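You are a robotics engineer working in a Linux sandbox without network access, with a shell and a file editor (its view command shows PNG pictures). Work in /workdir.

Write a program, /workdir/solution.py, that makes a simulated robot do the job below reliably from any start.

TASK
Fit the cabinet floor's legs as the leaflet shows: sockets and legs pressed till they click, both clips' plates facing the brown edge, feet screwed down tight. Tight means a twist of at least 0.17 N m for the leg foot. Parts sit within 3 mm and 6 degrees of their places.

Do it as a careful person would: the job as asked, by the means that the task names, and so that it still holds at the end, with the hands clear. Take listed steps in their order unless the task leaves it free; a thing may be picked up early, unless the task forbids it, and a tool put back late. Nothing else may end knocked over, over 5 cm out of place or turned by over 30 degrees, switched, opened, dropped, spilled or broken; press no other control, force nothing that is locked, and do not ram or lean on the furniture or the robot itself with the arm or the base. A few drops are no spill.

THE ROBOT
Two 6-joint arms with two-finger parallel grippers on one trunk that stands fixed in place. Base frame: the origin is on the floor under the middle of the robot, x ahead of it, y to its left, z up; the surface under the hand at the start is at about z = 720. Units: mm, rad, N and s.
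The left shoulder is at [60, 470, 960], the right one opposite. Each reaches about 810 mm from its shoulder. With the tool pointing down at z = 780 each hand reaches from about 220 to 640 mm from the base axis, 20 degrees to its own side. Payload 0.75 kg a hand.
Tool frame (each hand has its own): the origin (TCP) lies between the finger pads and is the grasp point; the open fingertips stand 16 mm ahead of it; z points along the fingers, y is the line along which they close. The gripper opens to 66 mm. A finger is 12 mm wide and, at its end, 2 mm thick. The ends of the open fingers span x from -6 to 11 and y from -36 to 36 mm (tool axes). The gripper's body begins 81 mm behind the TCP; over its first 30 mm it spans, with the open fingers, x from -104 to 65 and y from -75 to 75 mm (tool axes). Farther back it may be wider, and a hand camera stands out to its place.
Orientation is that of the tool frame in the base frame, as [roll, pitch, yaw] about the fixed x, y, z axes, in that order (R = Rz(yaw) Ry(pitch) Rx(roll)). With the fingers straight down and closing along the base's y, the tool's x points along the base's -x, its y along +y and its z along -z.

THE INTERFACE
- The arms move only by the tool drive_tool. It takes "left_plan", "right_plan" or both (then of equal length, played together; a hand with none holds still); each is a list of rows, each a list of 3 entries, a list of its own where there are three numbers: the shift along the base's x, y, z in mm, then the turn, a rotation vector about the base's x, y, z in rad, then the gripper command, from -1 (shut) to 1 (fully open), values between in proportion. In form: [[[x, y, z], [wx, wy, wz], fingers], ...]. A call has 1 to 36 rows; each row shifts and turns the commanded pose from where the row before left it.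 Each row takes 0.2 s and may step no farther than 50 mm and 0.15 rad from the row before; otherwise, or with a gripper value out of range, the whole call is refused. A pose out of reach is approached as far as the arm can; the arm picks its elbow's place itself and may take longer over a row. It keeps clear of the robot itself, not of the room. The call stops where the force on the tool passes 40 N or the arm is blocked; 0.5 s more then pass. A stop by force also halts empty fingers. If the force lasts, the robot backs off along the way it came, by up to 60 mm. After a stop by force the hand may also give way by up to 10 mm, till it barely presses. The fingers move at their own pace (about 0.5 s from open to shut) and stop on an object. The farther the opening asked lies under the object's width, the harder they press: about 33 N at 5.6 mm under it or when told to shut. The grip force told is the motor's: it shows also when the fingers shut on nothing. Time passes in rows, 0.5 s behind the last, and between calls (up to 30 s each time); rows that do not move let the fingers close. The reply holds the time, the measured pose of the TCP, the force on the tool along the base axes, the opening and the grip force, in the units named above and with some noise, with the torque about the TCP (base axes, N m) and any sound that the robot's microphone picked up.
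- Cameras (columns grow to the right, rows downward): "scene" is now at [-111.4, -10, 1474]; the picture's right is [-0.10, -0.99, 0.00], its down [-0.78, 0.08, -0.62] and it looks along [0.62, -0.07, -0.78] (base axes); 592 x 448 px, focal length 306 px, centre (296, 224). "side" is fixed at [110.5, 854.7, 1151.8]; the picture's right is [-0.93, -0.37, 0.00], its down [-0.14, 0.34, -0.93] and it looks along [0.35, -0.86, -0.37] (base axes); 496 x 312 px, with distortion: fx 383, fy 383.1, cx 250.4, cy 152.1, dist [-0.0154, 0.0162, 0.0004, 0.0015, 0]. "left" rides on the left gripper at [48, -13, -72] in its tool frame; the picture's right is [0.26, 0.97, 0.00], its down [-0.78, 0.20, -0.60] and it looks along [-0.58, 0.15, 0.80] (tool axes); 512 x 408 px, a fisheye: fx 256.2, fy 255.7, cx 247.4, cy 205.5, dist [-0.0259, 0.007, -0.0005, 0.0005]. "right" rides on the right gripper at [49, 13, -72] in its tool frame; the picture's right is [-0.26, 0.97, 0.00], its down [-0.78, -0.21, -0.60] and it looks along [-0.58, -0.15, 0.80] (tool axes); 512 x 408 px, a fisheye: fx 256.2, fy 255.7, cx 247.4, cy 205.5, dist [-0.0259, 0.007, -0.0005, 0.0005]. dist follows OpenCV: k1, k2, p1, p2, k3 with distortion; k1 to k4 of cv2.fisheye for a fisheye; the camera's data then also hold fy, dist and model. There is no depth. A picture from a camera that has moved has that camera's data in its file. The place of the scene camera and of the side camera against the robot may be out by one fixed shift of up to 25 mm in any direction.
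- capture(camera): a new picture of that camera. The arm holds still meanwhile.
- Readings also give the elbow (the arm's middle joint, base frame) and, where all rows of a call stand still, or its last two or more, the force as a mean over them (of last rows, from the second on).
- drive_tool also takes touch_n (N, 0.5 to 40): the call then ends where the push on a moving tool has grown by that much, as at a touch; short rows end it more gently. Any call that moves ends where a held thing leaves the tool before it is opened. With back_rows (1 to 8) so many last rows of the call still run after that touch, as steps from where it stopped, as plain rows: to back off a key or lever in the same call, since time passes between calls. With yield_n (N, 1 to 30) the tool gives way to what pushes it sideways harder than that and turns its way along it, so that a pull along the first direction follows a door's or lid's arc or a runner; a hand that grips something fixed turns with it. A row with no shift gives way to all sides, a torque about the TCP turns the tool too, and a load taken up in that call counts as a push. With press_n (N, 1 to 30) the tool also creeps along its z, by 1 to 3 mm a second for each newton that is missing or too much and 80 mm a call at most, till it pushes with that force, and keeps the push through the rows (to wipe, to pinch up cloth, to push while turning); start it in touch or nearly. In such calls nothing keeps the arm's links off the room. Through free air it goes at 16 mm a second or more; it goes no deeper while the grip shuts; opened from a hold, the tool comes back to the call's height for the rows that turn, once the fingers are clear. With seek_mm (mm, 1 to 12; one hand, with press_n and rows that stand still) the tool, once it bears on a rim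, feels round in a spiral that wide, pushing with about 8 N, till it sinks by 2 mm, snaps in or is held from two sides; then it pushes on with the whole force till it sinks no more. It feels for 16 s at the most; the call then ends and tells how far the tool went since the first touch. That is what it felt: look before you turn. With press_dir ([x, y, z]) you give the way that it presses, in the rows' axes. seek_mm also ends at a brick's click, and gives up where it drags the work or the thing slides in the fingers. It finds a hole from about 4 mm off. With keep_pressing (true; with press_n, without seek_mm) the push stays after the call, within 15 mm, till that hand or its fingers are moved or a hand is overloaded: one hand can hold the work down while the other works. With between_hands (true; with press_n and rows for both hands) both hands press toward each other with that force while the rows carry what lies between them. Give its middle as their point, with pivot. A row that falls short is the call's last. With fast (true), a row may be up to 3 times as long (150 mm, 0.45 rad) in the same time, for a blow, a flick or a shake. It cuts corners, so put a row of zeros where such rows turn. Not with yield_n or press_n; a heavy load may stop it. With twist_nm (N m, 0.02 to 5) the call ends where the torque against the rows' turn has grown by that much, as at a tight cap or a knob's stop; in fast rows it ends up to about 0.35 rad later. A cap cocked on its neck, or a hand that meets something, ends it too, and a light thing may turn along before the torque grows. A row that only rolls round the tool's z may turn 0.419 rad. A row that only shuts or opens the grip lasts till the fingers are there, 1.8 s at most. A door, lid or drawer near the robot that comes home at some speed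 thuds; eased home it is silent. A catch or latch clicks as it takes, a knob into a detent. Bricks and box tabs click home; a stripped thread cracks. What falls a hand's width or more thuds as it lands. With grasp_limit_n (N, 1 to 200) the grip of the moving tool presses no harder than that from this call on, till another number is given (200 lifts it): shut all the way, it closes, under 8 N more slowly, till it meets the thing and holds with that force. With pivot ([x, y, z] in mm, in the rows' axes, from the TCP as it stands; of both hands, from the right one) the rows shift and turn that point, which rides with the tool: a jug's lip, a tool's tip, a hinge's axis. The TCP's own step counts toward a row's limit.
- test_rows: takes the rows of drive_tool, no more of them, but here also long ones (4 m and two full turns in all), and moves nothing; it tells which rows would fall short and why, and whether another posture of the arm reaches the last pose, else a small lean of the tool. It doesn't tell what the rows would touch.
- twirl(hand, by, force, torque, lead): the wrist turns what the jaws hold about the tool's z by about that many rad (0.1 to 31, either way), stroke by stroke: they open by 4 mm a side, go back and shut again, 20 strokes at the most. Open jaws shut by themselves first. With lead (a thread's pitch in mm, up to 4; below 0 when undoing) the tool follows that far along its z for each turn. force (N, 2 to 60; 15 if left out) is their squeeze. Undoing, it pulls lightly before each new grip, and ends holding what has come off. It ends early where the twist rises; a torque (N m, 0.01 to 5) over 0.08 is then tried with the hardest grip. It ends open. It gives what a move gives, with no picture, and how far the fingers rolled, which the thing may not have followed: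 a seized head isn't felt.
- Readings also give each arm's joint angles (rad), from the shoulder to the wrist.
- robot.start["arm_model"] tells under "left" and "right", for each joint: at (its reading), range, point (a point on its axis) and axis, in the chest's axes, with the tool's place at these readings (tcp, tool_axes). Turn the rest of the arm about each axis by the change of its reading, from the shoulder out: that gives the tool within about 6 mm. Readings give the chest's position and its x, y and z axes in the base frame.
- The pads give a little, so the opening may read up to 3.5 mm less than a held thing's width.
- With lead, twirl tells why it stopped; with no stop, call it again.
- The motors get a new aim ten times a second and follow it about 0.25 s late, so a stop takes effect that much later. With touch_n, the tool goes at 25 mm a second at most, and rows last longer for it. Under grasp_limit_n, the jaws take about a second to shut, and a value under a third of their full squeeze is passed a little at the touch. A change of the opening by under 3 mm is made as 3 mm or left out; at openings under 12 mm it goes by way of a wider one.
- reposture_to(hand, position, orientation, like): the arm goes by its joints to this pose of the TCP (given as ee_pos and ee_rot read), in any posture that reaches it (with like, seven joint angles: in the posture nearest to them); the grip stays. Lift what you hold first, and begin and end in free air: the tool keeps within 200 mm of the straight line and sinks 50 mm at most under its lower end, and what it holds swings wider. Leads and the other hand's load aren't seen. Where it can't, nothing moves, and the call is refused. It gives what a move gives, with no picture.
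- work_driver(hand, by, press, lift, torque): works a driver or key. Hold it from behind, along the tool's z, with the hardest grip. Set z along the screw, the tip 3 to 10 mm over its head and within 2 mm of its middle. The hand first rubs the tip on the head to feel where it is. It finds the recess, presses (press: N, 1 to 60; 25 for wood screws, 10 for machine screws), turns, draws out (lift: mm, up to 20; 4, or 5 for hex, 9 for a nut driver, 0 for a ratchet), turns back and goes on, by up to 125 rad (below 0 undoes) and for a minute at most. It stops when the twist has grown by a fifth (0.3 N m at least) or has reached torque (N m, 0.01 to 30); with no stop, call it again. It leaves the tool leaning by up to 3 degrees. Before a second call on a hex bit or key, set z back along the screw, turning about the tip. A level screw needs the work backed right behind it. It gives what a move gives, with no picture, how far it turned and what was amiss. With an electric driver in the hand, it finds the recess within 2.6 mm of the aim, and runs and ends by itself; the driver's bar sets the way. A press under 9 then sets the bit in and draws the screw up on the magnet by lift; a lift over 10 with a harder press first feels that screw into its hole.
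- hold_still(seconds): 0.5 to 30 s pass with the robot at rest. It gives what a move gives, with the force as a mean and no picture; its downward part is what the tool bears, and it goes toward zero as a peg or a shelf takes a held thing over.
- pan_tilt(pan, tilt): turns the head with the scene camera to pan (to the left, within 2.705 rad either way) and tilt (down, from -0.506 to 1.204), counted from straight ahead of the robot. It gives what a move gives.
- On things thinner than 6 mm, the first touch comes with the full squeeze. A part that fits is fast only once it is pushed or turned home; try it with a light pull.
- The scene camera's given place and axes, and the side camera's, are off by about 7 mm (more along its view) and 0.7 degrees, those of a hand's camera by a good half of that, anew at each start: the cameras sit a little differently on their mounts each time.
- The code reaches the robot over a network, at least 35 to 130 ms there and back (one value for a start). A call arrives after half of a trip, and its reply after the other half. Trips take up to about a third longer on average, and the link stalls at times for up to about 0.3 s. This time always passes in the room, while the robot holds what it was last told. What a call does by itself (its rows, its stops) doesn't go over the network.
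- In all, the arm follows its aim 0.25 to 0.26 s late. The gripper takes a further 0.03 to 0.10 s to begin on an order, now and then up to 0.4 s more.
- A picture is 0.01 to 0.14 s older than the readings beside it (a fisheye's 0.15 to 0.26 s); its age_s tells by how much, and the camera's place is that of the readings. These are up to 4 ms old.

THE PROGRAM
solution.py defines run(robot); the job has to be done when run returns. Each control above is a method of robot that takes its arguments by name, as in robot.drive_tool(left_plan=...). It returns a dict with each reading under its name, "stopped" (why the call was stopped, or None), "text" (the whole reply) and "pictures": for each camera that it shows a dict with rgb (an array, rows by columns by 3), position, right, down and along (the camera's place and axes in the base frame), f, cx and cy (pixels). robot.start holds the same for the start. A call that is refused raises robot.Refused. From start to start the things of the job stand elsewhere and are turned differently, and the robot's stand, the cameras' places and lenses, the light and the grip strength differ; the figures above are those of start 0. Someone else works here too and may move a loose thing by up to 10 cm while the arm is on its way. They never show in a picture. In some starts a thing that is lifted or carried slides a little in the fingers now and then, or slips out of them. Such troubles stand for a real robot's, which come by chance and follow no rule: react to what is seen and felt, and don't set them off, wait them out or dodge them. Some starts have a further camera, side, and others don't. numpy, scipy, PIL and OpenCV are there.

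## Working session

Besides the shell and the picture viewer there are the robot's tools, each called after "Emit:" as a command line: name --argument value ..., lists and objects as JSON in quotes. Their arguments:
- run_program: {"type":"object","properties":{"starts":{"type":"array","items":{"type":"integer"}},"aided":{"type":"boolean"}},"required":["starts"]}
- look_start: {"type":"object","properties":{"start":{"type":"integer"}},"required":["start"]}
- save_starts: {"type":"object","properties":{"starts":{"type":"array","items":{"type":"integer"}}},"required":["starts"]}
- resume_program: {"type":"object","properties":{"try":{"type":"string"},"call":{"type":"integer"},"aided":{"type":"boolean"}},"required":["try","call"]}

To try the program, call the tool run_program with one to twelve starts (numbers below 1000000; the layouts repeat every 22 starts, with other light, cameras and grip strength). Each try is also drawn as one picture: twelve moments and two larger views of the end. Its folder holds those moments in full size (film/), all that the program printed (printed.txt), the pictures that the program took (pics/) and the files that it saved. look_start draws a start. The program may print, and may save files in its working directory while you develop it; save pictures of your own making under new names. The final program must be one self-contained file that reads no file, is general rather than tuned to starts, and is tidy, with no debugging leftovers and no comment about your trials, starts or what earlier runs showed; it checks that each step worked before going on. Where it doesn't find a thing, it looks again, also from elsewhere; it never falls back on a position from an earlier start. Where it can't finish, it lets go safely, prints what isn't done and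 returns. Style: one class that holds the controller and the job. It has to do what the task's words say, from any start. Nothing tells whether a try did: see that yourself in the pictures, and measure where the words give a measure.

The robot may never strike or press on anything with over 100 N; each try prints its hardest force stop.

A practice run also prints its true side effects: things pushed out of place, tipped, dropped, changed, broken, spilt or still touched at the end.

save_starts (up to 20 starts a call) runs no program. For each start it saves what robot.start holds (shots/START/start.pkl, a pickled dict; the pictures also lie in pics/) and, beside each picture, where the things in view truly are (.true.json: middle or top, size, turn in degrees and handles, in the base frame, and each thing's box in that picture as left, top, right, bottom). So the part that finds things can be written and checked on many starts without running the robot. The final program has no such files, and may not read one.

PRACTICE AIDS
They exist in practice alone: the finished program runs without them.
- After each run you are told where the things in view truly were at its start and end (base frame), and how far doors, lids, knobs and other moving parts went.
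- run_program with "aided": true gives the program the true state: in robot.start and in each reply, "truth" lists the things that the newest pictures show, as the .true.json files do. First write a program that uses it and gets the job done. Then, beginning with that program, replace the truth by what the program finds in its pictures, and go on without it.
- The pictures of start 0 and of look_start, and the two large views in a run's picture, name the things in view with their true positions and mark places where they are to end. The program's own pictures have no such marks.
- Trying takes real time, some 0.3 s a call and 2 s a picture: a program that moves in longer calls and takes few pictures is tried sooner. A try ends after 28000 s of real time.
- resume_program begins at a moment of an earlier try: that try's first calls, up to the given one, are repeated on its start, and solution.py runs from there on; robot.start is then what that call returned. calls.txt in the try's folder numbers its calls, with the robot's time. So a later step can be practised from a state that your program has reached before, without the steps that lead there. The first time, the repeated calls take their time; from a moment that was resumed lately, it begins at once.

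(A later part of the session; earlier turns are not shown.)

Emit:
run_program --starts '[0,2,3,4,5,6,7,8,9,10,12,14]' --aided true

```text
start 0: the program ran to its end; ended at 2076 s after 819 calls; force stops 0; side effects: none; picture: runs/021_start0/film.png
truly, at the start (base frame, mm): toe-kick clip middle [315.0, 182.0, 739.0], turned -64.0 degrees; toe-kick clip middle [267.0, -167.0, 727.0], turned 21.0 degrees; leg socket middle [612.0, 342.0, 749.0], turned 64.0 degrees; cabinet leg middle [341.0, 298.0, 748.0], turned -57.0 degrees; leg foot middle [378.0, 418.0, 735.0], turned -96.0 degrees; leg socket middle [287.0, -300.0, 743.0], turned 0.0 degrees; cabinet leg middle [413.0, -451.0, 748.0], turned 105.0 degrees; leg foot middle [634.0, -378.0, 735.0], turned 40.0 degrees; leg socket middle [472.0, 421.0, 737.0], turned 3.0 degrees; cabinet leg middle [466.0, 287.0, 748.0], turned 14.0 degrees; leg foot middle [590.0, 215.0, 747.0], turned 115.0 degrees; leg socket middle [364.0, -547.0, 737.0], turned -56.0 degrees; cabinet leg middle [507.0, -601.0, 736.0], turned -139.0 degrees; leg foot middle [451.0, -306.0, 747.0], turned 155.0 degrees; cabinet floor middle [460.0, -60.0, 741.0], turned -90.0 degrees; cabinet legs kit board middle [460.0, -60.0, 734.0], turned -90.0 degrees
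truly, at the end (base frame, mm): toe-kick clip middle [385.0, 80.0, 782.0], turned -88.0 degrees; toe-kick clip middle [386.0, -200.0, 782.0], turned -90.0 degrees; leg socket middle [529.0, 80.0, 757.0], turned 90.0 degrees; cabinet leg middle [529.0, 81.0, 793.0], turned 98.0 degrees; leg foot middle [529.0, 81.0, 831.0], turned -64.0 degrees; leg socket middle [393.0, -200.0, 757.0], turned 90.0 degrees; cabinet leg middle [528.0, -200.0, 793.0], turned 137.0 degrees; leg foot middle [393.0, -200.0, 831.0], turned 116.0 degrees; leg socket middle [393.0, 80.0, 757.0], turned -90.0 degrees; cabinet leg middle [393.0, 80.0, 793.0], turned 72.0 degrees; leg foot middle [392.0, 80.0, 831.0], turned -170.0 degrees; leg socket middle [528.0, -200.0, 757.0], turned 90.0 degrees; cabinet leg middle [393.0, -200.0, 793.0], turned -176.0 degrees; leg foot middle [528.0, -201.0, 831.0], turned 70.0 degrees
All parts are fitted.

start 2: the program ran to its end; ended at 1005 s after 458 calls; force stops 0; side effects: none; picture: runs/021_start2/film.png
truly, at the start (base frame, mm): toe-kick clip middle [377.0, 473.0, 727.0], turned -44.0 degrees; toe-kick clip middle [692.0, -287.0, 734.0], turned -11.0 degrees; leg socket middle [496.0, 244.0, 749.0], turned 116.0 degrees; cabinet leg middle [501.0, 315.0, 748.0], turned 38.0 degrees; leg foot middle [353.0, 324.0, 747.0], turned -175.0 degrees; leg socket middle [365.0, -250.0, 749.0], turned 164.0 degrees; cabinet leg middle [465.0, -243.0, 748.0], turned 112.0 degrees; leg foot middle [349.0, -468.0, 735.0], turned -173.0 degrees; leg socket middle [377.0, 240.0, 749.0], turned 98.0 degrees; cabinet leg middle [647.0, 244.0, 748.0], turned -105.0 degrees; leg foot middle [576.0, 452.0, 737.0], turned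 -158.0 degrees; leg socket middle [580.0, -262.0, 751.0], turned 149.0 degrees; cabinet leg middle [618.0, -499.0, 736.0], turned 7.0 degrees; leg foot middle [645.0, -412.0, 747.0], turned 130.0 degrees; cabinet floor middle [510.0, -10.0, 741.0], turned -90.0 degrees; cabinet legs kit board middle [510.0, -10.0, 734.0], turned -90.0 degrees
truly, at the end (base frame, mm): toe-kick clip middle [440.0, -150.0, 782.0], turned -91.0 degrees; toe-kick clip middle [692.0, -287.0, 733.0], turned -10.0 degrees; leg socket middle [583.0, 130.0, 757.0], turned 90.0 degrees; cabinet leg middle [446.0, -150.0, 793.0], turned 164.0 degrees; leg foot middle [353.0, 324.0, 747.0], turned -175.0 degrees; leg socket middle [446.0, -150.0, 757.0], turned 90.0 degrees; cabinet leg middle [581.0, -151.0, 793.0], turned -179.0 degrees; leg foot middle [349.0, -468.0, 735.0], turned -173.0 degrees; leg socket middle [447.0, 131.0, 756.0], turned -90.0 degrees; cabinet leg middle [447.0, 131.0, 793.0], turned 149.0 degrees; leg foot middle [576.0, 452.0, 737.0], turned -158.0 degrees; leg socket middle [582.0, -151.0, 757.0], turned 90.0 degrees; cabinet leg middle [583.0, 130.0, 793.0], turned 177.0 degrees; leg foot middle [645.0, -412.0, 747.0], turned 130.0 degrees
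Not done: clip, foot, foot, foot, foot

start 3: the program ran to its end; ended at 3050 s after 1271 calls; force stops 0; side effects: none; picture: runs/021_start3/film.png
truly, at the start (base frame, mm): toe-kick clip middle [503.0, 530.0, 727.0], turned -47.0 degrees; toe-kick clip middle [456.0, -260.0, 739.0], turned 1.0 degrees; leg socket middle [480.0, 296.0, 749.0], turned 28.0 degrees; cabinet leg middle [326.0, 111.0, 736.0], turned 105.0 degrees; leg foot middle [588.0, 541.0, 735.0], turned 78.0 degrees; leg socket middle [373.0, -273.0, 749.0], turned 1.0 degrees; cabinet leg middle [387.0, -428.0, 742.0], turned -90.0 degrees; leg foot middle [332.0, -199.0, 737.0], turned 159.0 degrees; leg socket middle [704.0, 398.0, 737.0], turned 50.0 degrees; cabinet leg middle [380.0, 380.0, 748.0], turned -94.0 degrees; leg foot middle [381.0, 509.0, 735.0], turned -87.0 degrees; leg socket middle [595.0, -215.0, 751.0], turned -90.0 degrees; cabinet leg middle [650.0, -396.0, 748.0], turned -1.0 degrees; leg foot middle [657.0, -285.0, 747.0], turned -4.0 degrees; cabinet floor middle [510.0, 40.0, 741.0], turned -90.0 degrees; cabinet legs kit board middle [510.0, 40.0, 734.0], turned -90.0 degrees
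truly, at the end (base frame, mm): toe-kick clip middle [435.0, 178.0, 781.0], turned -86.0 degrees; toe-kick clip middle [429.0, -101.0, 783.0], turned -91.0 degrees; leg socket middle [579.0, 176.0, 757.0], turned 89.0 degrees; cabinet leg middle [579.0, 176.0, 793.0], turned -165.0 degrees; leg foot middle [436.0, -102.0, 832.0], turned -106.0 degrees; leg socket middle [436.0, -101.0, 758.0], turned -91.0 degrees; cabinet leg middle [572.0, -104.0, 793.0], turned -179.0 degrees; leg foot middle [332.0, -199.0, 737.0], turned 159.0 degrees; leg socket middle [443.0, 179.0, 756.0], turned -91.0 degrees; cabinet leg middle [436.0, -102.0, 794.0], turned -92.0 degrees; leg foot middle [580.0, 176.0, 831.0], turned -2.0 degrees; leg socket middle [572.0, -105.0, 757.0], turned -91.0 degrees; cabinet leg middle [443.0, 179.0, 793.0], turned -135.0 degrees; leg foot middle [572.0, -104.0, 831.0], turned -164.0 degrees
Not done: foot

start 4: the program ran to its end; ended at 2154 s after 865 calls; force stops 0; side effects: none; picture: runs/021_start4/film.png
truly, at the start (base frame, mm): toe-kick clip middle [636.0, 295.0, 736.0], turned 70.0 degrees; toe-kick clip middle [498.0, -261.0, 739.0], turned 44.0 degrees; leg socket middle [424.0, 337.0, 749.0], turned 172.0 degrees; cabinet leg middle [613.0, 427.0, 748.0], turned -1.0 degrees; leg foot middle [547.0, 496.0, 735.0], turned 133.0 degrees; leg socket middle [422.0, -385.0, 749.0], turned -179.0 degrees; cabinet leg middle [307.0, -392.0, 748.0], turned -173.0 degrees; leg foot middle [612.0, -425.0, 735.0], turned 146.0 degrees; leg socket middle [545.0, 295.0, 751.0], turned -90.0 degrees; cabinet leg middle [576.0, 364.0, 748.0], turned 117.0 degrees; leg foot middle [302.0, 479.0, 747.0], turned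 -62.0 degrees; leg socket middle [643.0, -230.0, 741.0], turned -36.0 degrees; cabinet leg middle [389.0, -277.0, 748.0], turned 78.0 degrees; leg foot middle [526.0, -398.0, 747.0], turned 39.0 degrees; cabinet floor middle [460.0, 40.0, 741.0], turned -90.0 degrees; cabinet legs kit board middle [460.0, 40.0, 734.0], turned -90.0 degrees
truly, at the end (base frame, mm): toe-kick clip middle [387.0, 182.0, 782.0], turned -89.0 degrees; toe-kick clip middle [388.0, -100.0, 782.0], turned -90.0 degrees; leg socket middle [393.0, 181.0, 757.0], turned -90.0 degrees; cabinet leg middle [393.0, 182.0, 793.0], turned -163.0 degrees; leg foot middle [529.0, 182.0, 831.0], turned -122.0 degrees; leg socket middle [531.0, -99.0, 757.0], turned 90.0 degrees; cabinet leg middle [531.0, -99.0, 793.0], turned -180.0 degrees; leg foot middle [395.0, -100.0, 831.0], turned 15.0 degrees; leg socket middle [529.0, 182.0, 757.0], turned -90.0 degrees; cabinet leg middle [529.0, 182.0, 793.0], turned -162.0 degrees; leg foot middle [393.0, 182.0, 831.0], turned -31.0 degrees; leg socket middle [395.0, -100.0, 757.0], turned -90.0 degrees; cabinet leg middle [395.0, -100.0, 793.0], turned 180.0 degrees; leg foot middle [531.0, -99.0, 831.0], turned -31.0 degrees
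All parts are fitted.

start 5: the program ran to its end; ended at 1149 s after 565 calls; force stops 0; side effects: none; picture: runs/021_start5/film.png
truly, at the start (base frame, mm): toe-kick clip middle [540.0, 416.0, 739.0], turned -179.0 degrees; toe-kick clip middle [701.0, -186.0, 727.0], turned -109.0 degrees; leg socket middle [329.0, 438.0, 737.0], turned 77.0 degrees; cabinet leg middle [365.0, 128.0, 748.0], turned -91.0 degrees; leg foot middle [473.0, 331.0, 747.0], turned 18.0 degrees; leg socket middle [359.0, -181.0, 749.0], turned 87.0 degrees; cabinet leg middle [365.0, -321.0, 748.0], turned -177.0 degrees; leg foot middle [425.0, -397.0, 735.0], turned -18.0 degrees; leg socket middle [666.0, 399.0, 743.0], turned 4.0 degrees; cabinet leg middle [596.0, 581.0, 736.0], turned 110.0 degrees; leg foot middle [680.0, 492.0, 735.0], turned 46.0 degrees; leg socket middle [471.0, -165.0, 749.0], turned 124.0 degrees; cabinet leg middle [365.0, -246.0, 748.0], turned -175.0 degrees; leg foot middle [688.0, -298.0, 737.0], turned 91.0 degrees; cabinet floor middle [510.0, 90.0, 741.0], turned -90.0 degrees; cabinet legs kit board middle [510.0, 90.0, 734.0], turned -90.0 degrees
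truly, at the end (base frame, mm): toe-kick clip middle [427.0, -53.0, 782.0], turned -92.0 degrees; toe-kick clip middle [701.0, -186.0, 727.0], turned -109.0 degrees; leg socket middle [582.0, 222.0, 756.0], turned -92.0 degrees; cabinet leg middle [446.0, 228.0, 793.0], turned 179.0 degrees; leg foot middle [473.0, 331.0, 747.0], turned 18.0 degrees; leg socket middle [434.0, -53.0, 757.0], turned 88.0 degrees; cabinet leg middle [570.0, -59.0, 793.0], turned -163.0 degrees; leg foot middle [425.0, -397.0, 735.0], turned -18.0 degrees; leg socket middle [446.0, 228.0, 757.0], turned -92.0 degrees; cabinet leg middle [582.0, 222.0, 793.0], turned 117.0 degrees; leg foot middle [680.0, 492.0, 735.0], turned 46.0 degrees; leg socket middle [570.0, -59.0, 757.0], turned 88.0 degrees; cabinet leg middle [434.0, -52.0, 793.0], turned -168.0 degrees; leg foot middle [688.0, -298.0, 737.0], turned 91.0 degrees
Setback: the left arm was stopped on its way.
Setback: the left arm was stopped on its way.
Setback: the left arm was stopped on its way.
Setback: the left arm was stopped on its way.
Setback: the left arm was stopped on its way.
Setback: the left arm was stopped on its way.
Setback: the left arm was stopped on its way.
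Setback: the left arm was stopped on its way.
Setback: the left arm was stopped on its way.
Not done: clip, foot, foot, foot, foot

start 6: the program ran to its end; ended at 2267 s after 1085 calls; force stops 0; side effects: none; picture: runs/021_start6/film.png
truly, at the start (base frame, mm): toe-kick clip middle [468.0, 286.0, 739.0], turned 176.0 degrees; toe-kick clip middle [344.0, -63.0, 735.0], turned -149.0 degrees; leg socket middle [324.0, 363.0, 737.0], turned 99.0 degrees; cabinet leg middle [480.0, 442.0, 748.0], turned -143.0 degrees; leg foot middle [372.0, 468.0, 747.0], turned -159.0 degrees; leg socket middle [431.0, -315.0, 749.0], turned -59.0 degrees; cabinet leg middle [329.0, -366.0, 742.0], turned 180.0 degrees; leg foot middle [508.0, -222.0, 747.0], turned 130.0 degrees; leg socket middle [583.0, 381.0, 749.0], turned 101.0 degrees; cabinet leg middle [662.0, 503.0, 743.0], turned 90.0 degrees; leg foot middle [513.0, 525.0, 735.0], turned 90.0 degrees; leg socket middle [394.0, -443.0, 737.0], turned -163.0 degrees; cabinet leg middle [457.0, -464.0, 736.0], turned 80.0 degrees; leg foot middle [616.0, -440.0, 735.0], turned -77.0 degrees; cabinet floor middle [510.0, 40.0, 741.0], turned -90.0 degrees; cabinet legs kit board middle [510.0, 40.0, 734.0], turned -90.0 degrees
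truly, at the end (base frame, mm): toe-kick clip middle [469.0, 285.0, 739.0], turned 176.0 degrees; toe-kick clip middle [341.0, -63.0, 734.0], turned -144.0 degrees; leg socket middle [452.0, 120.0, 767.0], turned -150.0 degrees; cabinet leg middle [469.0, 431.0, 748.0], turned -60.0 degrees; leg foot middle [373.0, 467.0, 747.0], turned -159.0 degrees; leg socket middle [610.0, -135.0, 757.0], turned -87.0 degrees; cabinet leg middle [311.0, -366.0, 736.0], turned -167.0 degrees; leg foot middle [509.0, -223.0, 747.0], turned 130.0 degrees; leg socket middle [596.0, 145.0, 757.0], turned 93.0 degrees; cabinet leg middle [662.0, 505.0, 742.0], turned 90.0 degrees; leg foot middle [513.0, 525.0, 735.0], turned 90.0 degrees; leg socket middle [474.0, -142.0, 757.0], turned 93.0 degrees; cabinet leg middle [457.0, -465.0, 736.0], turned 80.0 degrees; leg foot middle [616.0, -440.0, 735.0], turned -77.0 degrees
Not done: socket, leg, leg, leg, leg, clip, clip, foot, foot, foot, foot

start 7: the program ran to its end; ended at 924 s after 404 calls; force stops 0; side effects: none; picture: runs/021_start7/film.png
truly, at the start (base frame, mm): toe-kick clip middle [557.0, 500.0, 727.0], turned -91.0 degrees; toe-kick clip middle [597.0, -435.0, 727.0], turned 33.0 degrees; leg socket middle [422.0, 405.0, 749.0], turned 143.0 degrees; cabinet leg middle [605.0, 414.0, 748.0], turned -9.0 degrees; leg foot middle [354.0, 529.0, 735.0], turned 115.0 degrees; leg socket middle [297.0, -417.0, 738.0], turned -159.0 degrees; cabinet leg middle [306.0, -220.0, 748.0], turned 161.0 degrees; leg foot middle [464.0, -433.0, 735.0], turned -150.0 degrees; leg socket middle [527.0, 348.0, 749.0], turned -119.0 degrees; cabinet leg middle [309.0, 220.0, 748.0], turned -115.0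 degrees; leg foot middle [335.0, 394.0, 747.0], turned -70.0 degrees; leg socket middle [524.0, -255.0, 749.0], turned -45.0 degrees; cabinet leg middle [615.0, -328.0, 748.0], turned 55.0 degrees; leg foot middle [639.0, -222.0, 737.0], turned -73.0 degrees; cabinet floor middle [460.0, 40.0, 741.0], turned -90.0 degrees; cabinet legs kit board middle [460.0, 40.0, 734.0], turned -90.0 degrees
truly, at the end (base frame, mm): toe-kick clip middle [557.0, 500.0, 727.0], turned -91.0 degrees; toe-kick clip middle [390.0, -101.0, 782.0], turned -91.0 degrees; leg socket middle [532.0, 181.0, 757.0], turned 90.0 degrees; cabinet leg middle [395.0, 181.0, 793.0], turned -150.0 degrees; leg foot middle [354.0, 529.0, 735.0], turned 115.0 degrees; leg socket middle [532.0, -100.0, 757.0], turned -90.0 degrees; cabinet leg middle [532.0, -100.0, 793.0], turned -106.0 degrees; leg foot middle [464.0, -433.0, 735.0], turned -150.0 degrees; leg socket middle [396.0, 181.0, 757.0], turned -90.0 degrees; cabinet leg middle [531.0, 181.0, 793.0], turned -150.0 degrees; leg foot middle [335.0, 394.0, 747.0], turned -70.0 degrees; leg socket middle [396.0, -100.0, 757.0], turned 90.0 degrees; cabinet leg middle [396.0, -100.0, 793.0], turned -58.0 degrees; leg foot middle [639.0, -222.0, 737.0], turned -73.0 degrees
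Not done: clip, foot, foot, foot, foot

start 8: the program ran to its end; ended at 672 s after 257 calls; force stops 0; side effects: none; picture: runs/021_start8/film.png
truly, at the start (base frame, mm): toe-kick clip middle [442.0, 213.0, 739.0], turned -163.0 degrees; toe-kick clip middle [459.0, -407.0, 739.0], turned 113.0 degrees; leg socket middle [327.0, 376.0, 749.0], turned 173.0 degrees; cabinet leg middle [637.0, 325.0, 736.0], turned -91.0 degrees; leg foot middle [406.0, 330.0, 748.0], turned -177.0 degrees; leg socket middle [323.0, -521.0, 738.0], turned -76.0 degrees; cabinet leg middle [305.0, -307.0, 748.0], turned -165.0 degrees; leg foot middle [586.0, -553.0, 735.0], turned 88.0 degrees; leg socket middle [363.0, 245.0, 749.0], turned 143.0 degrees; cabinet leg middle [582.0, 430.0, 736.0], turned -156.0 degrees; leg foot middle [545.0, 281.0, 747.0], turned -75.0 degrees; leg socket middle [533.0, -322.0, 751.0], turned -170.0 degrees; cabinet leg middle [566.0, -490.0, 748.0], turned -145.0 degrees; leg foot middle [695.0, -328.0, 735.0], turned -109.0 degrees; cabinet floor middle [460.0, -60.0, 741.0], turned -90.0 degrees; cabinet legs kit board middle [460.0, -60.0, 734.0], turned -90.0 degrees
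truly, at the end (base frame, mm): toe-kick clip middle [442.0, 213.0, 739.0], turned -163.0 degrees; toe-kick clip middle [459.0, -407.0, 739.0], turned 113.0 degrees; leg socket middle [533.0, 80.0, 757.0], turned 90.0 degrees; cabinet leg middle [637.0, 325.0, 736.0], turned -91.0 degrees; leg foot middle [406.0, 330.0, 748.0], turned -177.0 degrees; leg socket middle [532.0, -200.0, 757.0], turned 90.0 degrees; cabinet leg middle [305.0, -307.0, 748.0], turned -165.0 degrees; leg foot middle [586.0, -553.0, 735.0], turned 88.0 degrees; leg socket middle [397.0, 80.0, 757.0], turned 90.0 degrees; cabinet leg middle [582.0, 430.0, 736.0], turned -156.0 degrees; leg foot middle [545.0, 281.0, 747.0], turned -75.0 degrees; leg socket middle [396.0, -200.0, 757.0], turned 90.0 degrees; cabinet leg middle [566.0, -490.0, 748.0], turned -145.0 degrees; leg foot middle [695.0, -328.0, 735.0], turned -109.0 degrees
Not done: leg, leg, leg, leg, clip, clip, foot, foot, foot, foot

start 9: the program ran to its end; ended at 757 s after 331 calls; force stops 0; side effects: none; picture: runs/021_start9/film.png
truly, at the start (base frame, mm): toe-kick clip middle [356.0, 298.0, 739.0], turned -27.0 degrees; toe-kick clip middle [540.0, -318.0, 739.0], turned 100.0 degrees; leg socket middle [356.0, 409.0, 737.0], turned 3.0 degrees; cabinet leg middle [427.0, 421.0, 736.0], turned -52.0 degrees; leg foot middle [485.0, 277.0, 747.0], turned 82.0 degrees; leg socket middle [347.0, -340.0, 742.0], turned 134.0 degrees; cabinet leg middle [481.0, -355.0, 748.0], turned 15.0 degrees; leg foot middle [643.0, -454.0, 747.0], turned 128.0 degrees; leg socket middle [582.0, 293.0, 749.0], turned 89.0 degrees; cabinet leg middle [514.0, 198.0, 748.0], turned -39.0 degrees;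 leg foot middle [600.0, 395.0, 735.0], turned -150.0 degrees; leg socket middle [530.0, -534.0, 737.0], turned 14.0 degrees; cabinet leg middle [662.0, -320.0, 748.0], turned 12.0 degrees; leg foot middle [377.0, -538.0, 735.0], turned -156.0 degrees; cabinet floor middle [510.0, -60.0, 741.0], turned -90.0 degrees; cabinet legs kit board middle [510.0, -60.0, 734.0], turned -90.0 degrees
truly, at the end (base frame, mm): toe-kick clip middle [356.0, 298.0, 739.0], turned -27.0 degrees; toe-kick clip middle [540.0, -318.0, 739.0], turned 100.0 degrees; leg socket middle [448.0, 80.0, 757.0], turned -90.0 degrees; cabinet leg middle [447.0, -200.0, 793.0], turned 133.0 degrees; leg foot middle [413.0, 270.0, 747.0], turned 84.0 degrees; leg socket middle [447.0, -200.0, 757.0], turned -90.0 degrees; cabinet leg middle [583.0, -202.0, 793.0], turned 167.0 degrees; leg foot middle [643.0, -454.0, 747.0], turned 127.0 degrees; leg socket middle [585.0, 80.0, 757.0], turned 90.0 degrees; cabinet leg middle [516.0, 197.0, 748.0], turned -103.0 degrees; leg foot middle [600.0, 395.0, 735.0], turned -150.0 degrees; leg socket middle [583.0, -202.0, 757.0], turned 90.0 degrees; cabinet leg middle [741.0, -290.0, 736.0], turned -68.0 degrees; leg foot middle [377.0, -538.0, 735.0], turned -156.0 degrees
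Setback: the leg slipped out of the fingers.
Not done: leg, leg, clip, clip, foot, foot, foot, foot

start 10: the program ran to its end; ended at 696 s after 323 calls; force stops 0; side effects: none; picture: runs/021_start10/film.png
truly, at the start (base frame, mm): toe-kick clip middle [514.0, 284.0, 739.0], turned -119.0 degrees; toe-kick clip middle [448.0, -282.0, 739.0], turned 170.0 degrees; leg socket middle [340.0, 202.0, 743.0], turned -15.0 degrees; cabinet leg middle [391.0, 600.0, 736.0], turned 71.0 degrees; leg foot middle [429.0, 519.0, 735.0], turned 123.0 degrees; leg socket middle [562.0, -406.0, 742.0], turned -35.0 degrees; cabinet leg middle [642.0, -184.0, 748.0], turned 169.0 degrees; leg foot middle [455.0, -358.0, 748.0], turned -69.0 degrees; leg socket middle [429.0, 394.0, 749.0], turned -135.0 degrees; cabinet leg middle [702.0, 377.0, 736.0], turned 11.0 degrees; leg foot middle [634.0, 502.0, 737.0], turned 158.0 degrees; leg socket middle [331.0, -247.0, 737.0], turned 77.0 degrees; cabinet leg middle [665.0, -282.0, 748.0], turned -12.0 degrees; leg foot middle [361.0, -432.0, 735.0], turned -67.0 degrees; cabinet floor middle [510.0, 40.0, 741.0], turned -90.0 degrees; cabinet legs kit board middle [510.0, 40.0, 734.0], turned -90.0 degrees
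truly, at the end (base frame, mm): toe-kick clip middle [514.0, 284.0, 739.0], turned -119.0 degrees; toe-kick clip middle [448.0, -282.0, 739.0], turned 170.0 degrees; leg socket middle [582.0, 179.0, 757.0], turned 90.0 degrees; cabinet leg middle [581.0, -102.0, 793.0], turned -115.0 degrees; leg foot middle [429.0, 519.0, 735.0], turned 123.0 degrees; leg socket middle [581.0, -102.0, 757.0], turned 90.0 degrees; cabinet leg middle [642.0, -184.0, 748.0], turned 169.0 degrees; leg foot middle [455.0, -358.0, 748.0], turned -69.0 degrees; leg socket middle [446.0, 180.0, 757.0], turned -90.0 degrees; cabinet leg middle [702.0, 377.0, 736.0], turned 11.0 degrees; leg foot middle [634.0, 502.0, 737.0], turned 158.0 degrees; leg socket middle [445.0, -101.0, 757.0], turned -90.0 degrees; cabinet leg middle [665.0, -282.0, 748.0], turned -12.0 degrees; leg foot middle [361.0, -432.0, 735.0], turned -67.0 degrees
Not done: leg, leg, leg, clip, clip, foot, foot, foot, foot

start 12: the program ran to its end; ended at 1526 s after 704 calls; force stops 0; side effects: none; picture: runs/021_start12/film.png
truly, at the start (base frame, mm): toe-kick clip middle [378.0, 249.0, 739.0], turned -108.0 degrees; toe-kick clip middle [385.0, -299.0, 739.0], turned 11.0 degrees; leg socket middle [694.0, 241.0, 738.0], turned 37.0 degrees; cabinet leg middle [518.0, 227.0, 748.0], turned -132.0 degrees; leg foot middle [336.0, 144.0, 735.0], turned -24.0 degrees; leg socket middle [533.0, -496.0, 737.0], turned -87.0 degrees; cabinet leg middle [638.0, -475.0, 742.0], turned -90.0 degrees; leg foot middle [378.0, -428.0, 747.0], turned -7.0 degrees; leg socket middle [387.0, 333.0, 749.0], turned 152.0 degrees; cabinet leg middle [630.0, 373.0, 748.0], turned -136.0 degrees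; leg foot middle [500.0, 462.0, 735.0], turned 46.0 degrees; leg socket middle [603.0, -318.0, 749.0], turned 71.0 degrees; cabinet leg middle [419.0, -504.0, 736.0], turned 145.0 degrees; leg foot middle [652.0, -393.0, 747.0], turned -98.0 degrees; cabinet floor middle [510.0, -10.0, 741.0], turned -90.0 degrees; cabinet legs kit board middle [510.0, -10.0, 734.0], turned -90.0 degrees
truly, at the end (base frame, mm): toe-kick clip middle [378.0, 249.0, 739.0], turned -108.0 degrees; toe-kick clip middle [386.0, -298.0, 739.0], turned 11.0 degrees; leg socket middle [699.0, 235.0, 737.0], turned 36.0 degrees; cabinet leg middle [519.0, 228.0, 748.0], turned -134.0 degrees; leg foot middle [336.0, 144.0, 735.0], turned -24.0 degrees; leg socket middle [554.0, -91.0, 767.0], turned -65.0 degrees; cabinet leg middle [639.0, -476.0, 742.0], turned -90.0 degrees; leg foot middle [379.0, -428.0, 747.0], turned -7.0 degrees; leg socket middle [387.0, 333.0, 749.0], turned 152.0 degrees; cabinet leg middle [631.0, 374.0, 748.0], turned -137.0 degrees; leg foot middle [500.0, 462.0, 735.0], turned 46.0 degrees; leg socket middle [504.0, -40.0, 767.0], turned 30.0 degrees; cabinet leg middle [419.0, -504.0, 736.0], turned 145.0 degrees; leg foot middle [653.0, -393.0, 747.0], turned -98.0 degrees
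Setback: the right arm was stopped on its way.
Setback: the right arm was stopped on its way.
Setback: the right arm was stopped on its way.
Setback: the right arm was stopped on its way.
Setback: the right arm was stopped on its way.
Not done: socket, socket, socket, socket, leg, leg, leg, leg, clip, clip, foot, foot, foot, foot

start 14: the program ran to its end; ended at 1412 s after 488 calls; force stops 0; side effects: none; picture: runs/021_start14/film.png
truly, at the start (base frame, mm): toe-kick clip middle [299.0, 359.0, 740.0], turned -46.0 degrees; toe-kick clip middle [453.0, -209.0, 739.0], turned -136.0 degrees; leg socket middle [375.0, 295.0, 751.0], turned -90.0 degrees; cabinet leg middle [520.0, 539.0, 736.0], turned 47.0 degrees; leg foot middle [691.0, 344.0, 735.0], turned -93.0 degrees; leg socket middle [304.0, -247.0, 743.0], turned 14.0 degrees; cabinet leg middle [537.0, -296.0, 748.0], turned 99.0 degrees; leg foot middle [408.0, -366.0, 748.0], turned 0.0 degrees; leg socket middle [308.0, 508.0, 737.0], turned 16.0 degrees; cabinet leg middle [402.0, 408.0, 748.0], turned -178.0 degrees; leg foot middle [407.0, 513.0, 735.0], turned -175.0 degrees; leg socket middle [440.0, -287.0, 749.0], turned -82.0 degrees; cabinet leg middle [533.0, -439.0, 736.0], turned -22.0 degrees; leg foot middle [333.0, -432.0, 735.0], turned -63.0 degrees; cabinet floor middle [460.0, 40.0, 741.0], turned -90.0 degrees; cabinet legs kit board middle [460.0, 40.0, 734.0], turned -90.0 degrees
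truly, at the end (base frame, mm): toe-kick clip middle [298.0, 358.0, 739.0], turned -47.0 degrees; toe-kick clip middle [452.0, -211.0, 740.0], turned -134.0 degrees; leg socket middle [492.0, 73.0, 749.0], turned 107.0 degrees; cabinet leg middle [520.0, 539.0, 736.0], turned 47.0 degrees; leg foot middle [691.0, 344.0, 735.0], turned -93.0 degrees; leg socket middle [601.0, -180.0, 768.0], turned -49.0 degrees; cabinet leg middle [570.0, -312.0, 748.0], turned 62.0 degrees; leg foot middle [410.0, -367.0, 748.0], turned 0.0 degrees; leg socket middle [316.0, -55.0, 777.0], turned -44.0 degrees; cabinet leg middle [402.0, 407.0, 748.0], turned 92.0 degrees; leg foot middle [407.0, 513.0, 735.0], turned -175.0 degrees; leg socket middle [499.0, -270.0, 775.0], turned -49.0 degrees; cabinet leg middle [533.0, -439.0, 736.0], turned -22.0 degrees; leg foot middle [333.0, -432.0, 735.0], turned -63.0 degrees
Setback: the socket slipped out of the fingers.
Setback: the left arm was stopped on its way.
Setback: the left arm was stopped on its way.
Not done: socket, leg, leg, leg, leg, clip, clip, foot, foot, foot, foot
```

```bash
cd /workdir; for s in 0 2 3 4 5 6 7 8 9 10 12 14; do echo "start $s: $(grep -a '==' runs/021_start$s/out.txt | tail -1)"; done; for s in 2 7 8 10; do echo "--- $s"; grep -a setup runs/021_start$s/out.txt; tail -12 runs/021_start$s/out.txt | cut -c1-200; done
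```

```text
start 0: [795] == square 1 real 3785
start 2: [457] == clip 0  real 1741 
start 3: [1199] == foot 0  real 4803 
start 4: [852] == square 1 real 4032
start 5: [564] == clip 0  real 1984 
start 6: [989] == socket 0  real 4474 held
start 7: [403] == clip 0  real 1493 
start 8: [254] == leg 3  real 1124 
start 9: [326] == leg 2  real 1373 
start 10: [320] == leg 1  real 1210 
start 12: [690] == socket 3  real 3285 
start 14: [479] == socket 0  real 2123 
--- 2
[77] setup True [516.8   -9.65 749.21] socket(-137 249 -1 t25 h-175 q1.8 k0.0) foot(-162 333 -3 t10 h127 q2.2 k0.0) socket(-19 255 -1 t1 h-0 q2.0 k0.0) leg(-15 326 -3 t89 h37 q2.0 k0.5) foot(61 463 -15 t50 h97 q2.0 k0.0) clip(-135 490 -24 t2 h47 q2.4 k0.0) leg(133 255 -4 t89 h75 q1.9 k0.0) socket(65 -253 1 t0 h0 q1.8 k0.0) socket(-150 -240 -4 t0 h0 q1.9 k0.0) leg(-50 -233 -2 t90 h112 q1.5 k1.4) foot(-167 -458 -16 t4 h-0 q2.0 k0.0) leg(104 -490 -16 t88 h7 q2.0 k0.8) foot(128 -403 -3 t7 h0 q2.2 k0.0) clip(179 -271 -20 t18 h-9 q2.4 k0.0)
[442]   hold 0.64 [ 0.21 -0.14 -1.34  3.01  0.35  4.47]
[442]   floor 0.81 277 [ 1.65  1.08 -0.68] [ 0.2  -0.1   0.15] 
[444]   hold 0.59 [ 0.02  0.09 -0.27  0.09 -0.27  0.14]
[444]   floor 0.81 253 [ 1.8   1.13 -0.53] [ 0.32  0.07 -0.03] 
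[446]   home 2 [-0.07  0.49 -1.31] 0.3
[447]   sink 7 [-0.3   0.2  -4.32] F [0.6 0.2 1. ]
[447]   inserted 4.3
[454] == square 1 real 1730
[457]   floor 0.75 331 [ 2.22  1.08 -0.63] [ 0.05 -0.49  0.48] MOVED
[457]   clip -0.8 [ 448.97 -149.26  781.22] [([440.0, -150.0, 782.0], -91.0), ([509.0, -10.0, 741.0], -90.0)]
[457] == clip 0  real 1741 
[457]   next 0.0s None
--- 7
[67] setup True [465.56  39.99 749.94] foot(-131 356 -2 t5 h-0 q2.2 k0.0) leg(-155 181 -3 t91 h-114 q2.0 k0.6) socket(-42 367 -1 t1 h0 q1.9 k0.0) socket(63 309 -2 t1 h0 q1.9 k0.0) foot(-113 492 -16 t9 h-19 q2.0 k0.0) leg(141 376 -6 t90 h160 q1.9 k1.2) clip(98 462 -23 t1 h0 q2.4 k0.0) leg(-160 -259 1 t94 h-55 q2.0 k0.6) socket(60 -294 -1 t22 h-138 q2.0 k0.0) socket(-166 -459 -14 t5 h-1 q1.9 k0.0) foot(1 -472 -16 t3 h0 q2.2 k0.0) clip(130 -468 -24 t2 h124 q2.3 k0.0) leg(151 -366 -2 t88 h76 q2.0 k0.0) foot(178 -260 -18 t49 h2 q1.5 k0.0)
[383]   hold 0.66 [ 0.1  -0.07  0.13  0.76  0.29 -0.18]
[383]   floor 0.64 145 [-0.25 -0.17 -0.81] [0.39 0.09 0.14] 
[385]   hold 0.62 [-0.11  0.05 -0.46 -0.71  0.66  0.08]
[385]   floor 0.66 160 [-0.08 -0.13 -0.74] [ 0.41 -0.03  0.22] 
[392]   home 7 [ 0.94 -1.22 -0.14] 0.4
[393]   sink 7 [-0.94 -0.86 -5.18] F [-0.2 -0.6  0.8]
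[393]   inserted 5.2
[400] == square 1 real 1484
[403]   floor 0.72 342 [ 0.31 -1.77 -1.48] [-0.01 -0.45  0.32] 
[403]   clip -1.5 [ 397.45 -101.12  780.64] [([390.0, -101.0, 782.0], -91.0), ([459.0, 40.0, 741.0], -90.0)]
[403] == clip 0  real 1493 
[403]   next 0.1s None
--- 8
[67] setup True [455.61 -57.06 749.76] socket(-101 305 -0 t0 h0 q1.8 k0.0) socket(-138 437 -1 t1 h-0 q2.0 k0.0) foot(80 342 -2 t4 h0 q2.2 k0.0) foot(-58 391 -4 t5 h0 q2.0 k0.0) leg(117 491 -16 t90 h-155 q2.2 k2.4) leg(169 408 8 t180 h-0 q1.5 k1.0) leg(172 385 -13 t91 h88 q1.8 k0.0) clip(-20 268 -10 t12 h-70 q2.4 k0.0) socket(69 -262 1 t1 h0 q1.8 k0.0) leg(-160 -246 -4 t81 h-141 q1.9 k0.2) socket(-143 -462 -14 t1 h0 q2.0 k0.0) leg(102 -429 -1 t92 h-145 q1.9 k0.0) foot(121 -492 -15 t5 h0 q2.1 k0.0) clip(-12 -349 -12 t0 h-157 q2.3 k0.0) foot(235 -267 -19 t179 h180 q1.7 k0.0)
[250] == leg 3  real 1104 
[250]   next 0.5s right cost 4.8 leg(-160 -247 -3 t88 h-149 q2.2 k0.2) lean 70 op 50 -> goal [  68. -140.   43.] tilt 0 tool head 90 lean 70
[250]   examine leg(-160 -247 -3 t88 h-149 q2.2 k0.2) 21
[252]   -> leg(-160 -247 -3 t88 h-149 q2.2 k0.2)
[252] == leg 3  real 1113 
[252]   next 0.5s right cost 4.8 leg(-160 -247 -3 t88 h-149 q2.2 k0.2) lean 70 op 50 -> goal [  68. -140.   43.] tilt 0 tool head 90 lean 70
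[252]   examine leg(-160 -247 -3 t88 h-149 q2.2 k0.2) 22
[254]   -> leg(-160 -247 -3 t88 h-149 q2.2 k0.2)
[254] == leg 3  real 1124 
[254]   next 0.5s right cost 4.8 leg(-160 -247 -3 t88 h-149 q2.2 k0.2) lean 70 op 50 -> goal [  68. -140.   43.] tilt 0 tool head 90 lean 70
[254]   examine leg(-160 -247 -3 t88 h-149 q2.2 k0.2) 23
[256]   -> leg(-160 -247 -3 t88 h-149 q2.2 k0.2)
--- 10
[70] setup True [511.86  44.62 749.09] socket(-176 159 -9 t32 h-146 q1.9 k0.0) clip(5 240 -7 t3 h-30 q2.4 k0.0) socket(-87 353 1 t1 h-0 q1.7 k0.0) foot(-87 478 -15 t8 h-9 q2.1 k0.0) leg(-124 559 -15 t89 h162 q1.9 k0.9) foot(120 460 -15 t50 h84 q1.9 k0.0) leg(188 336 -14 t91 h101 q2.0 k0.0) socket(-183 -288 -15 t24 h168 q2.0 k0.0) leg(128 -223 -4 t88 h155 q1.7 k0.8) foot(-60 -400 -3 t7 h-0 q2.0 k0.0) socket(49 -447 -10 t37 h-93 q1.7 k0.0) foot(-153 -475 -17 t1 h-0 q2.1 k0.0) leg(150 -323 -4 t93 h78 q1.9 k0.0) clip(-66 -330 -11 t14 h-103 q2.1 k0.0)
[316] == leg 1  real 1198 
[316]   next 2.3s left cost 5.0 leg(193 335 -14 t91 h100 q2.0 k0.0) lean 70 op 43 -> goal [-65.   0.  16.] tilt 90 tool head -165 lean 20
[316]   examine leg(193 335 -14 t91 h100 q2.0 k0.0) 21
[318]   -> leg(193 335 -14 t91 h100 q2.0 k0.0)
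[318] == leg 1  real 1204 
[318]   next 2.3s left cost 5.0 leg(193 335 -14 t91 h100 q2.0 k0.0) lean 70 op 43 -> goal [-65.   0.  16.] tilt 90 tool head -165 lean 20
[318]   examine leg(193 335 -14 t91 h100 q2.0 k0.0) 22
[320]   -> leg(193 335 -14 t91 h100 q2.0 k0.0)
[320] == leg 1  real 1210 
[320]   next 2.4s left cost 5.0 leg(193 335 -14 t91 h100 q2.0 k0.0) lean 70 op 43 -> goal [-65.   0.  16.] tilt 90 tool head -165 lean 20
[320]   examine leg(193 335 -14 t91 h100 q2.0 k0.0) 23
[322]   -> leg(193 335 -14 t91 h100 q2.0 k0.0)
```

```bash
cd /workdir; for s in 12 14; do echo "--- $s"; head -75 runs/021_start$s/out.txt | cut -c1-175; done
```

```text
--- 12
[33]   search
[67]   searched short 0
[67] setup True [520.68  -6.19 749.79] socket(-129 344 -0 t1 h-0 q1.9 k0.0) foot(-179 152 -11 t6 h-0 q2.0 k0.0) leg(4 240 -1 t91 h-133 q1.6 k1.8) clip(-131 257 -14 t1 h-19 q2.
[67] == socket 3  real 254 
[67]   next 1.1s right cost 1.7 socket(89 -307 0 t1 h-0 q1.8 k0.0) lean 30 op 60 -> goal [  68. -140.    7.] tilt 0 tool head 45 lean 30
[73]   pick True score 0.73 [ 0.68  0.09 -0.43  0.3  -0.8  -0.01] 39.9
[73] == socket 3  real 268 held
[74]   hold 0.80 [ 1.13  0.1   0.16 -0.3   0.79  0.18]
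[77]   pegs spin -19.9 doubt 1.3 merit 9.2 rival -4.2 score 0.59 True [ 2.2 -0.6  0.2]
[79]   pegs spin 0.7 doubt 1.0 merit 10.2 rival -2.7 score 0.54 True [ 2.4 -0.5 -0.1]
[80]   insert head 64 lean 31 strain 0.1
[83]   hold 0.82 [-0.18 -0.1   0.73  0.12 -1.73 -0.07]
[83]   floor 0.90 69 [-0.48  0.85  0.22] [ 0.07 -0.12  0.08] 
[85]   hold 0.81 [ 0.    0.01 -0.04  0.05 -0.05 -0.03]
[85]   floor 0.93 60 [ 0.88  1.03 -0.41] [0.2  0.37 0.3 ] 
[89]   home 4 [ 0.33 -0.29 -0.02] 0.2
[90]   sink 7 [1.81 1.14 1.42] F [-2.  -2.1  8.2]
[91]   sink 3 [2.19 1.53 1.31] F [-5.9 -3.7 12.6]
[92]   push 0 [ 0.79  1.59 12.79] F [-3.5 -2.2  0.2] 
[94]   hold 0.78 [ 0.11 -0.01 -0.08  0.04  0.88 -0.01]
[94]   floor 0.95 63 [-0.2   0.79 -0.14] [0.05 0.1  0.1 ] 
[96]   hold 0.81 [-0.03  0.   -0.01  0.09 -0.02 -0.16]
[96]   floor 0.90 67 [ 0.58  0.87 -0.56] [0.12 0.29 0.15] 
[98]   home 2 [-0.43 -0.25  1.32] 0.4
[99]   sink 7 [1.89 0.8  0.33] F [-5.4 -1.8  1.8]
[100]   sink 3 [2.87 0.95 0.26] F [-5.2 -4.3  6.3]
[101]   push 0 [ 2.15  0.54 13.59] F [-2.7 -0.1 -0.8] 
[103]   hold 0.81 [-0.05 -0.02  0.02  0.11 -0.44 -0.06]
[103]   floor 0.92 64 [1.84 1.45 0.36] [0.02 0.02 0.74] 
[108]   home 5 [-0.47  0.1   0.32] 0.2
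[109]   sink 7 [0.15 0.33 0.01] F [-2.1 -2.4  5.6]
[110]   sink 3 [ 0.33  0.78 -1.  ] F [-4.9 -3.2 10.9]
[111]   push 0 [0.08 0.72 9.43] F [ 2.4  2.1 -1.1] 
[113]   hold 0.81 [ 0.1   0.03 -0.05 -0.13  0.49 -0.05]
[113]   floor 0.88 59 [-3.03  1.47 -0.15] [-0.04  0.42 -0.39] MOVED
[115]   hold 0.81 [-0.01  0.    0.05  0.   -0.    0.  ]
[115]   floor 0.85 67 [ 0.27 -0.84 -0.72] [0.14 0.38 0.06] 
[122]   home 7 [ 0.73 -2.37  1.32] 0.9
[123]   sink 7 [ 3.55 -0.41  2.66] F [-7.6 -6.1 13. ]
[124]   push 0 [ 2.08 -1.52 13.56] F [ 2.2  1.4 -3.9] 
[126]   hold 0.80 [ 2.21  0.02  2.43 -0.19  0.69  0.11]
[126]   floor 0.92 61 [-0.44 -0.9  -0.1 ] [0.02 0.25 0.34] 
[130]   home 4 [-0.47  0.44  1.06] 0.2
[131]   sink 7 [-0.23  1.1   1.25] F [-3.6 -2.   7.1]
[132]   sink 3 [0.92 1.8  0.97] F [-4.8 -2.5  9.8]
[133]   push 0 [-0.39  1.2  11.79] F [1.5 0.5 0.3] 
[135]   hold 0.81 [ 0.02 -0.02 -0.07  0.04  0.24 -0.03]
[135]   floor 0.86 68 [-0.02 -0.91 -0.76] [0.09 0.37 0.37] 
[141]   home 6 [ 0.15 -0.39  0.66] 0.4
[142]   sink 7 [1.42 0.88 1.84] F [-4.9 -2.7  7.9]
[143]   sink 3 [1.93 1.25 1.84] F [-4.5 -3.4 10.7]
[144]   push 0 [-0.09  0.81 13.  ] F [-1.  -0.4 -1.2] 
[145]   inserted None
[145]   put right cost 0.4 held lean 31 op 0 -> goal [-65. -80.  20.] tilt 30 tool head -105 lean 1
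[147]   hold 0.82 [ 0.12 -0.01  0.04  0.08  0.68 -0.12]
[152]   stock ~socket(-53 -60 18 t23 h34 q2.0 k0.0)
[152] == socket 3  real 780 
[152]   next 0.9s right cost 1.7 socket(26 -486 -13 t0 h0 q2.0 k0.0) lean 30 op 60 -> goal [  68. -140.    7.] tilt 0 tool head 45 lean 30
[161]   pick True score 0.76 [-0.14 -0.17  0.85  0.58  0.    0.  ] 40.7
[161] == socket 3  real 805 held
[162]   hold 0.73 [ 0.32 -0.05  0.51  0.3   0.11 -0.17]
[165]   pegs spin 3.1 doubt 0.8 merit 8.8 rival -3.7 score 0.60 True [ 2.2 -0.6  0.4]
[166]   insert head 42 lean 30 strain 0.0
[169]   hold 0.74 [ 0.06  0.01  0.08 -0.11  0.    0.07]
[169]   floor 0.91 38 [-0.12 -4.58 -0.85] [ 0.28 -0.16  0.09] MOVED
[171]   hold 0.79 [-0.03  0.02  0.04  0.03 -0.07 -0.02]
[171]   floor 0.91 34 [-0.17  0.01 -0.57] [0.13 0.06 0.11] 
[173]   hold 0.78 [-0.   -0.02 -0.05  0.02 -0.07 -0.01]
[173]   floor 0.91 37 [-1.39  0.12 -0.83] [ 0.34 -0.53  0.06] 
[176]   home 3 [0.12 0.22 0.4 ] 0.2
[177]   sink 7 [ 0.53  1.18 -0.19] F [-6.8 -3.6  5.5]
[178]   sink 3 [ 1.63  1.32 -0.67] F [-8.4 -4.5  8.5]
[179]   push 0 [1.63 1.37 9.8 ] F [ 0.3  0.7 -2. ] 
[181]   hold 0.74 [ 0.08  0.   -0.11  0.04  0.77 -0.02]
[181]   floor 0.91 35 [ 0.19  0.51 -0.94] [ 0.29 -0.07  0.04] 
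--- 14
[33]   search
[67]   searched short 0
[67] setup True [468.37  39.81 750.72] clip(-168 323 -15 t25 h-177 q2.3 k0.0) socket(-158 465 -11 t1 h0 q1.8 k0.0) foot(-61 471 -15 t3 h-0 q2.1 k0.0) leg(52 497 -13 t90 h47 q2
[67] == socket 3  real 285 
[67]   next 5.9s right cost 1.5 socket(-161 -287 -7 t22 h-172 q2.0 k0.0) lean 20 op 60 -> goal [  68. -140.    7.] tilt 0 tool head 15 lean 20
[74]   pick True score 0.84 [ 0.24 -0.39  0.68  0.42 -0.32  0.15] 40.0
[74] == socket 3  real 310 held
[75]   hold 0.79 [-0.02  0.06 -0.21 -0.83 -0.35  0.3 ]
[78]   pegs spin -79.4 doubt 1.0 merit 10.0 rival -3.1 score 0.63 True [-0.3 -0.6 -0.1]
[79]   insert head -266 lean 20 strain 0.6
[82]   hold 0.78 [-0.05  0.01  0.09  0.06 -0.25 -0.02]
[82]   floor 0.95 190 [0.27 0.31 0.49] [-0.03 -0.02  0.06] 
[84]   hold 0.79 [ 0.02 -0.   -0.02 -0.05  0.01  0.02]
[84]   floor 0.95 192 [0.47 0.46 0.34] [0.05 0.05 0.06] 
[90]   home 6 [-0.45 -0.08 -0.02] 0.1
[91]   sink 7 [-0.3   0.18 -1.22] F [-1.  -0.7  3.6]
[92]   sink 3 [-0.01  0.44 -2.7 ] F [-5.3 -4.2  7.3]
[92]   inserted 2.7
[94]   push 6 [0.6  0.88 6.45] F [4.6 3.3 8. ] 
[95]   push 11 [0.61 0.68 5.24] F [ 2.8  1.4 12.9] 
[96]   push 16 [0.7  0.13 2.61] F [ 5.4  3.2 14.8] 
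[97]   push 21 [ 0.57 -0.3   0.5 ] F [ 2.5  2.7 18.4] snap
[98]   push 0 [ 0.6  -0.08  0.42] F [ 0.3 -1.1  0.6] 
[101]   floor 0.96 307 [1.13 1.19 0.34] [0.03 0.04 0.26] 
[101]   inspect 0.86 [-0.01 -0.32  0.32  0.15 -0.04 -0.  ]
[101] == socket 1  real 417 
[101]   next 1.1s right cost 0.1 socket(-25 -326 -1 t1 h-0 q2.0 k0.0) lean 0 op 60 -> goal [ -68. -140.    7.] tilt 0 tool head 75 lean 0
[109]   pick True score 0.79 [-0.34 -0.57  1.64  0.42 -0.32  0.  ] 40.3
[109] == socket 1  real 433 held
[110]   hold 0.71 [ 0.04  0.12 -0.45  0.71  0.35 -0.  ]
[113]   pegs spin 7.1 doubt 1.0 merit 6.0 rival -3.4 score 0.73 True [-0.  -0.5  0.7]
[114]   insert head 68 lean 1 strain 0.0
[117]   hold 0.78 [ 0.02 -0.07  0.15  0.23 -1.35  0.  ]
[117]   floor 0.96 154 [0.93 0.1  0.54] [ 0.04 -0.01  0.16] 
[121]   home 4 [ 0.1  -0.47 -1.12] 0.1
[122]   sink 7 [ 0.25 -0.32 -2.6 ] F [-1.  -2.5  4.8]
[123]   sink 3 [ 0.33 -0.69 -4.2 ] F [-1.5 -2.   7.3]
[123]   inserted 4.2
[125]   push 6 [ 0.45 -0.66  6.01] F [ 0.6 -2.   7.6] 
[126]   push 11 [ 0.69 -0.39  4.93] F [ 1.3  0.9 13.1] 
[127]   push 16 [ 0.6  -0.49  3.73] F [ 1.3 -0.6 20.1] 
[128]   push 21 [ 0.2  -0.73  0.03] F [ 1.8  1.6 20.5] snap
[129]   push 0 [ 0.11 -0.63 -0.08] F [-1.4 -1.   1. ] 
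[132]   floor 0.94 281 [ 0.91 -0.37  0.48] [0.08 0.06 0.36] 
[132]   inspect 0.79 [ 0.06 -0.11  0.12 -0.02  0.39 -0.  ]
[132] == socket 2  real 530 
[132]   next 1.5s left cost 0.5 socket(-92 254 2 t1 h0 q1.7 k0.0) lean 0 op 60 -> goal [ 68. 140.   7.] tilt 0 tool head -240 lean 0
[139]   pick True score 0.69 [ 1.1  -0.34  0.85 -0.53 -0.33 -0.  ] 39.7
[139] == socket 2  real 552 held
[140]   hold 0.75 [-0.22  0.03 -0.25 -0.65 -1.76 -0.02]
[143]   pegs spin 1.1 doubt 1.0 merit 10.1 rival -3.5 score 0.50 True [-1.4  1.4 -1.3]
[144]   insert head -241 lean 2 strain 0.2
[147]   hold 0.78 [ 0.02  0.01  0.08 -0.13 -0.17 -0.  ]
[147]   floor 0.94 47 [-0.16  0.22  0.7 ] [ 0.14 -0.18  0.11] 
[154]   home 7 [-0.19 -0.66  1.45] 0.4
[155]   sink 7 [-0.02  0.17  0.24] F [-3.3  0.7  7.1]
[156]   sink 3 [-0.01  0.17 -0.86] F [-5.4  2.1  9.2]
[157]   push 0 [-0.19  0.19  9.73] F [-0.1 -0.2 -3. ] 
[159]   hold 0.78 [-0.05 -0.06  2.36  0.23  1.12  0.  ]
[159]   floor 0.94 48 [-1.74  0.74  0.63] [ 0.03 -0.09  0.27] 
[161]   hold 0.78 [-0.01 -0.    0.04 -0.04  0.01 -0.  ]
[161]   floor 0.94 46 [-1.35  1.11  0.42] [ 0.04 -0.11  0.32] 
[167]   home 6 [-0.64  0.25  0.22] 0.3
[168]   sink 7 [-0.3   0.27 -0.58] F [-4.   2.4  8.1]
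[169]   sink 3 [ 0.15  0.02 -1.76] F [-3.  1. 10.]
[170]   sink 3 [ 0.11  0.26 -2.46] F [-7.4  3.5 12.6]
[171]   push 0 [-0.3   0.13  8.12] F [ 4.7 -3.2 -1.9] 
[173]   hold 0.80 [ 0.11 -0.03  2.18  0.07  0.52 -0.  ]
[173]   floor 0.94 48 [-2.81  1.77  3.35] [ 0.47 -0.08  0.48] MOVED
[175]   hold 0.79 [-0.01 -0.    0.03 -0.08  0.15 -0.  ]
[175]   floor 0.94 48 [-1.37  1.53  7.92] [ 0.95 -0.05  0.31] 
[177]   hold 0.80 [ 0.11  0.03  0.1   0.13  0.64 -0.  ]
[177]   floor 0.94 49 [-4.15  2.79  6.62] [ 1.01 -0.01  0.69] MOVED
[179]   hold 0.79 [ 0.02  0.    0.05  0.03  0.14 -0.  ]
[179]   floor 0.94 50 [-2.05  3.63  7.3 ] [ 1.08  0.   -0.  ] MOVED
```

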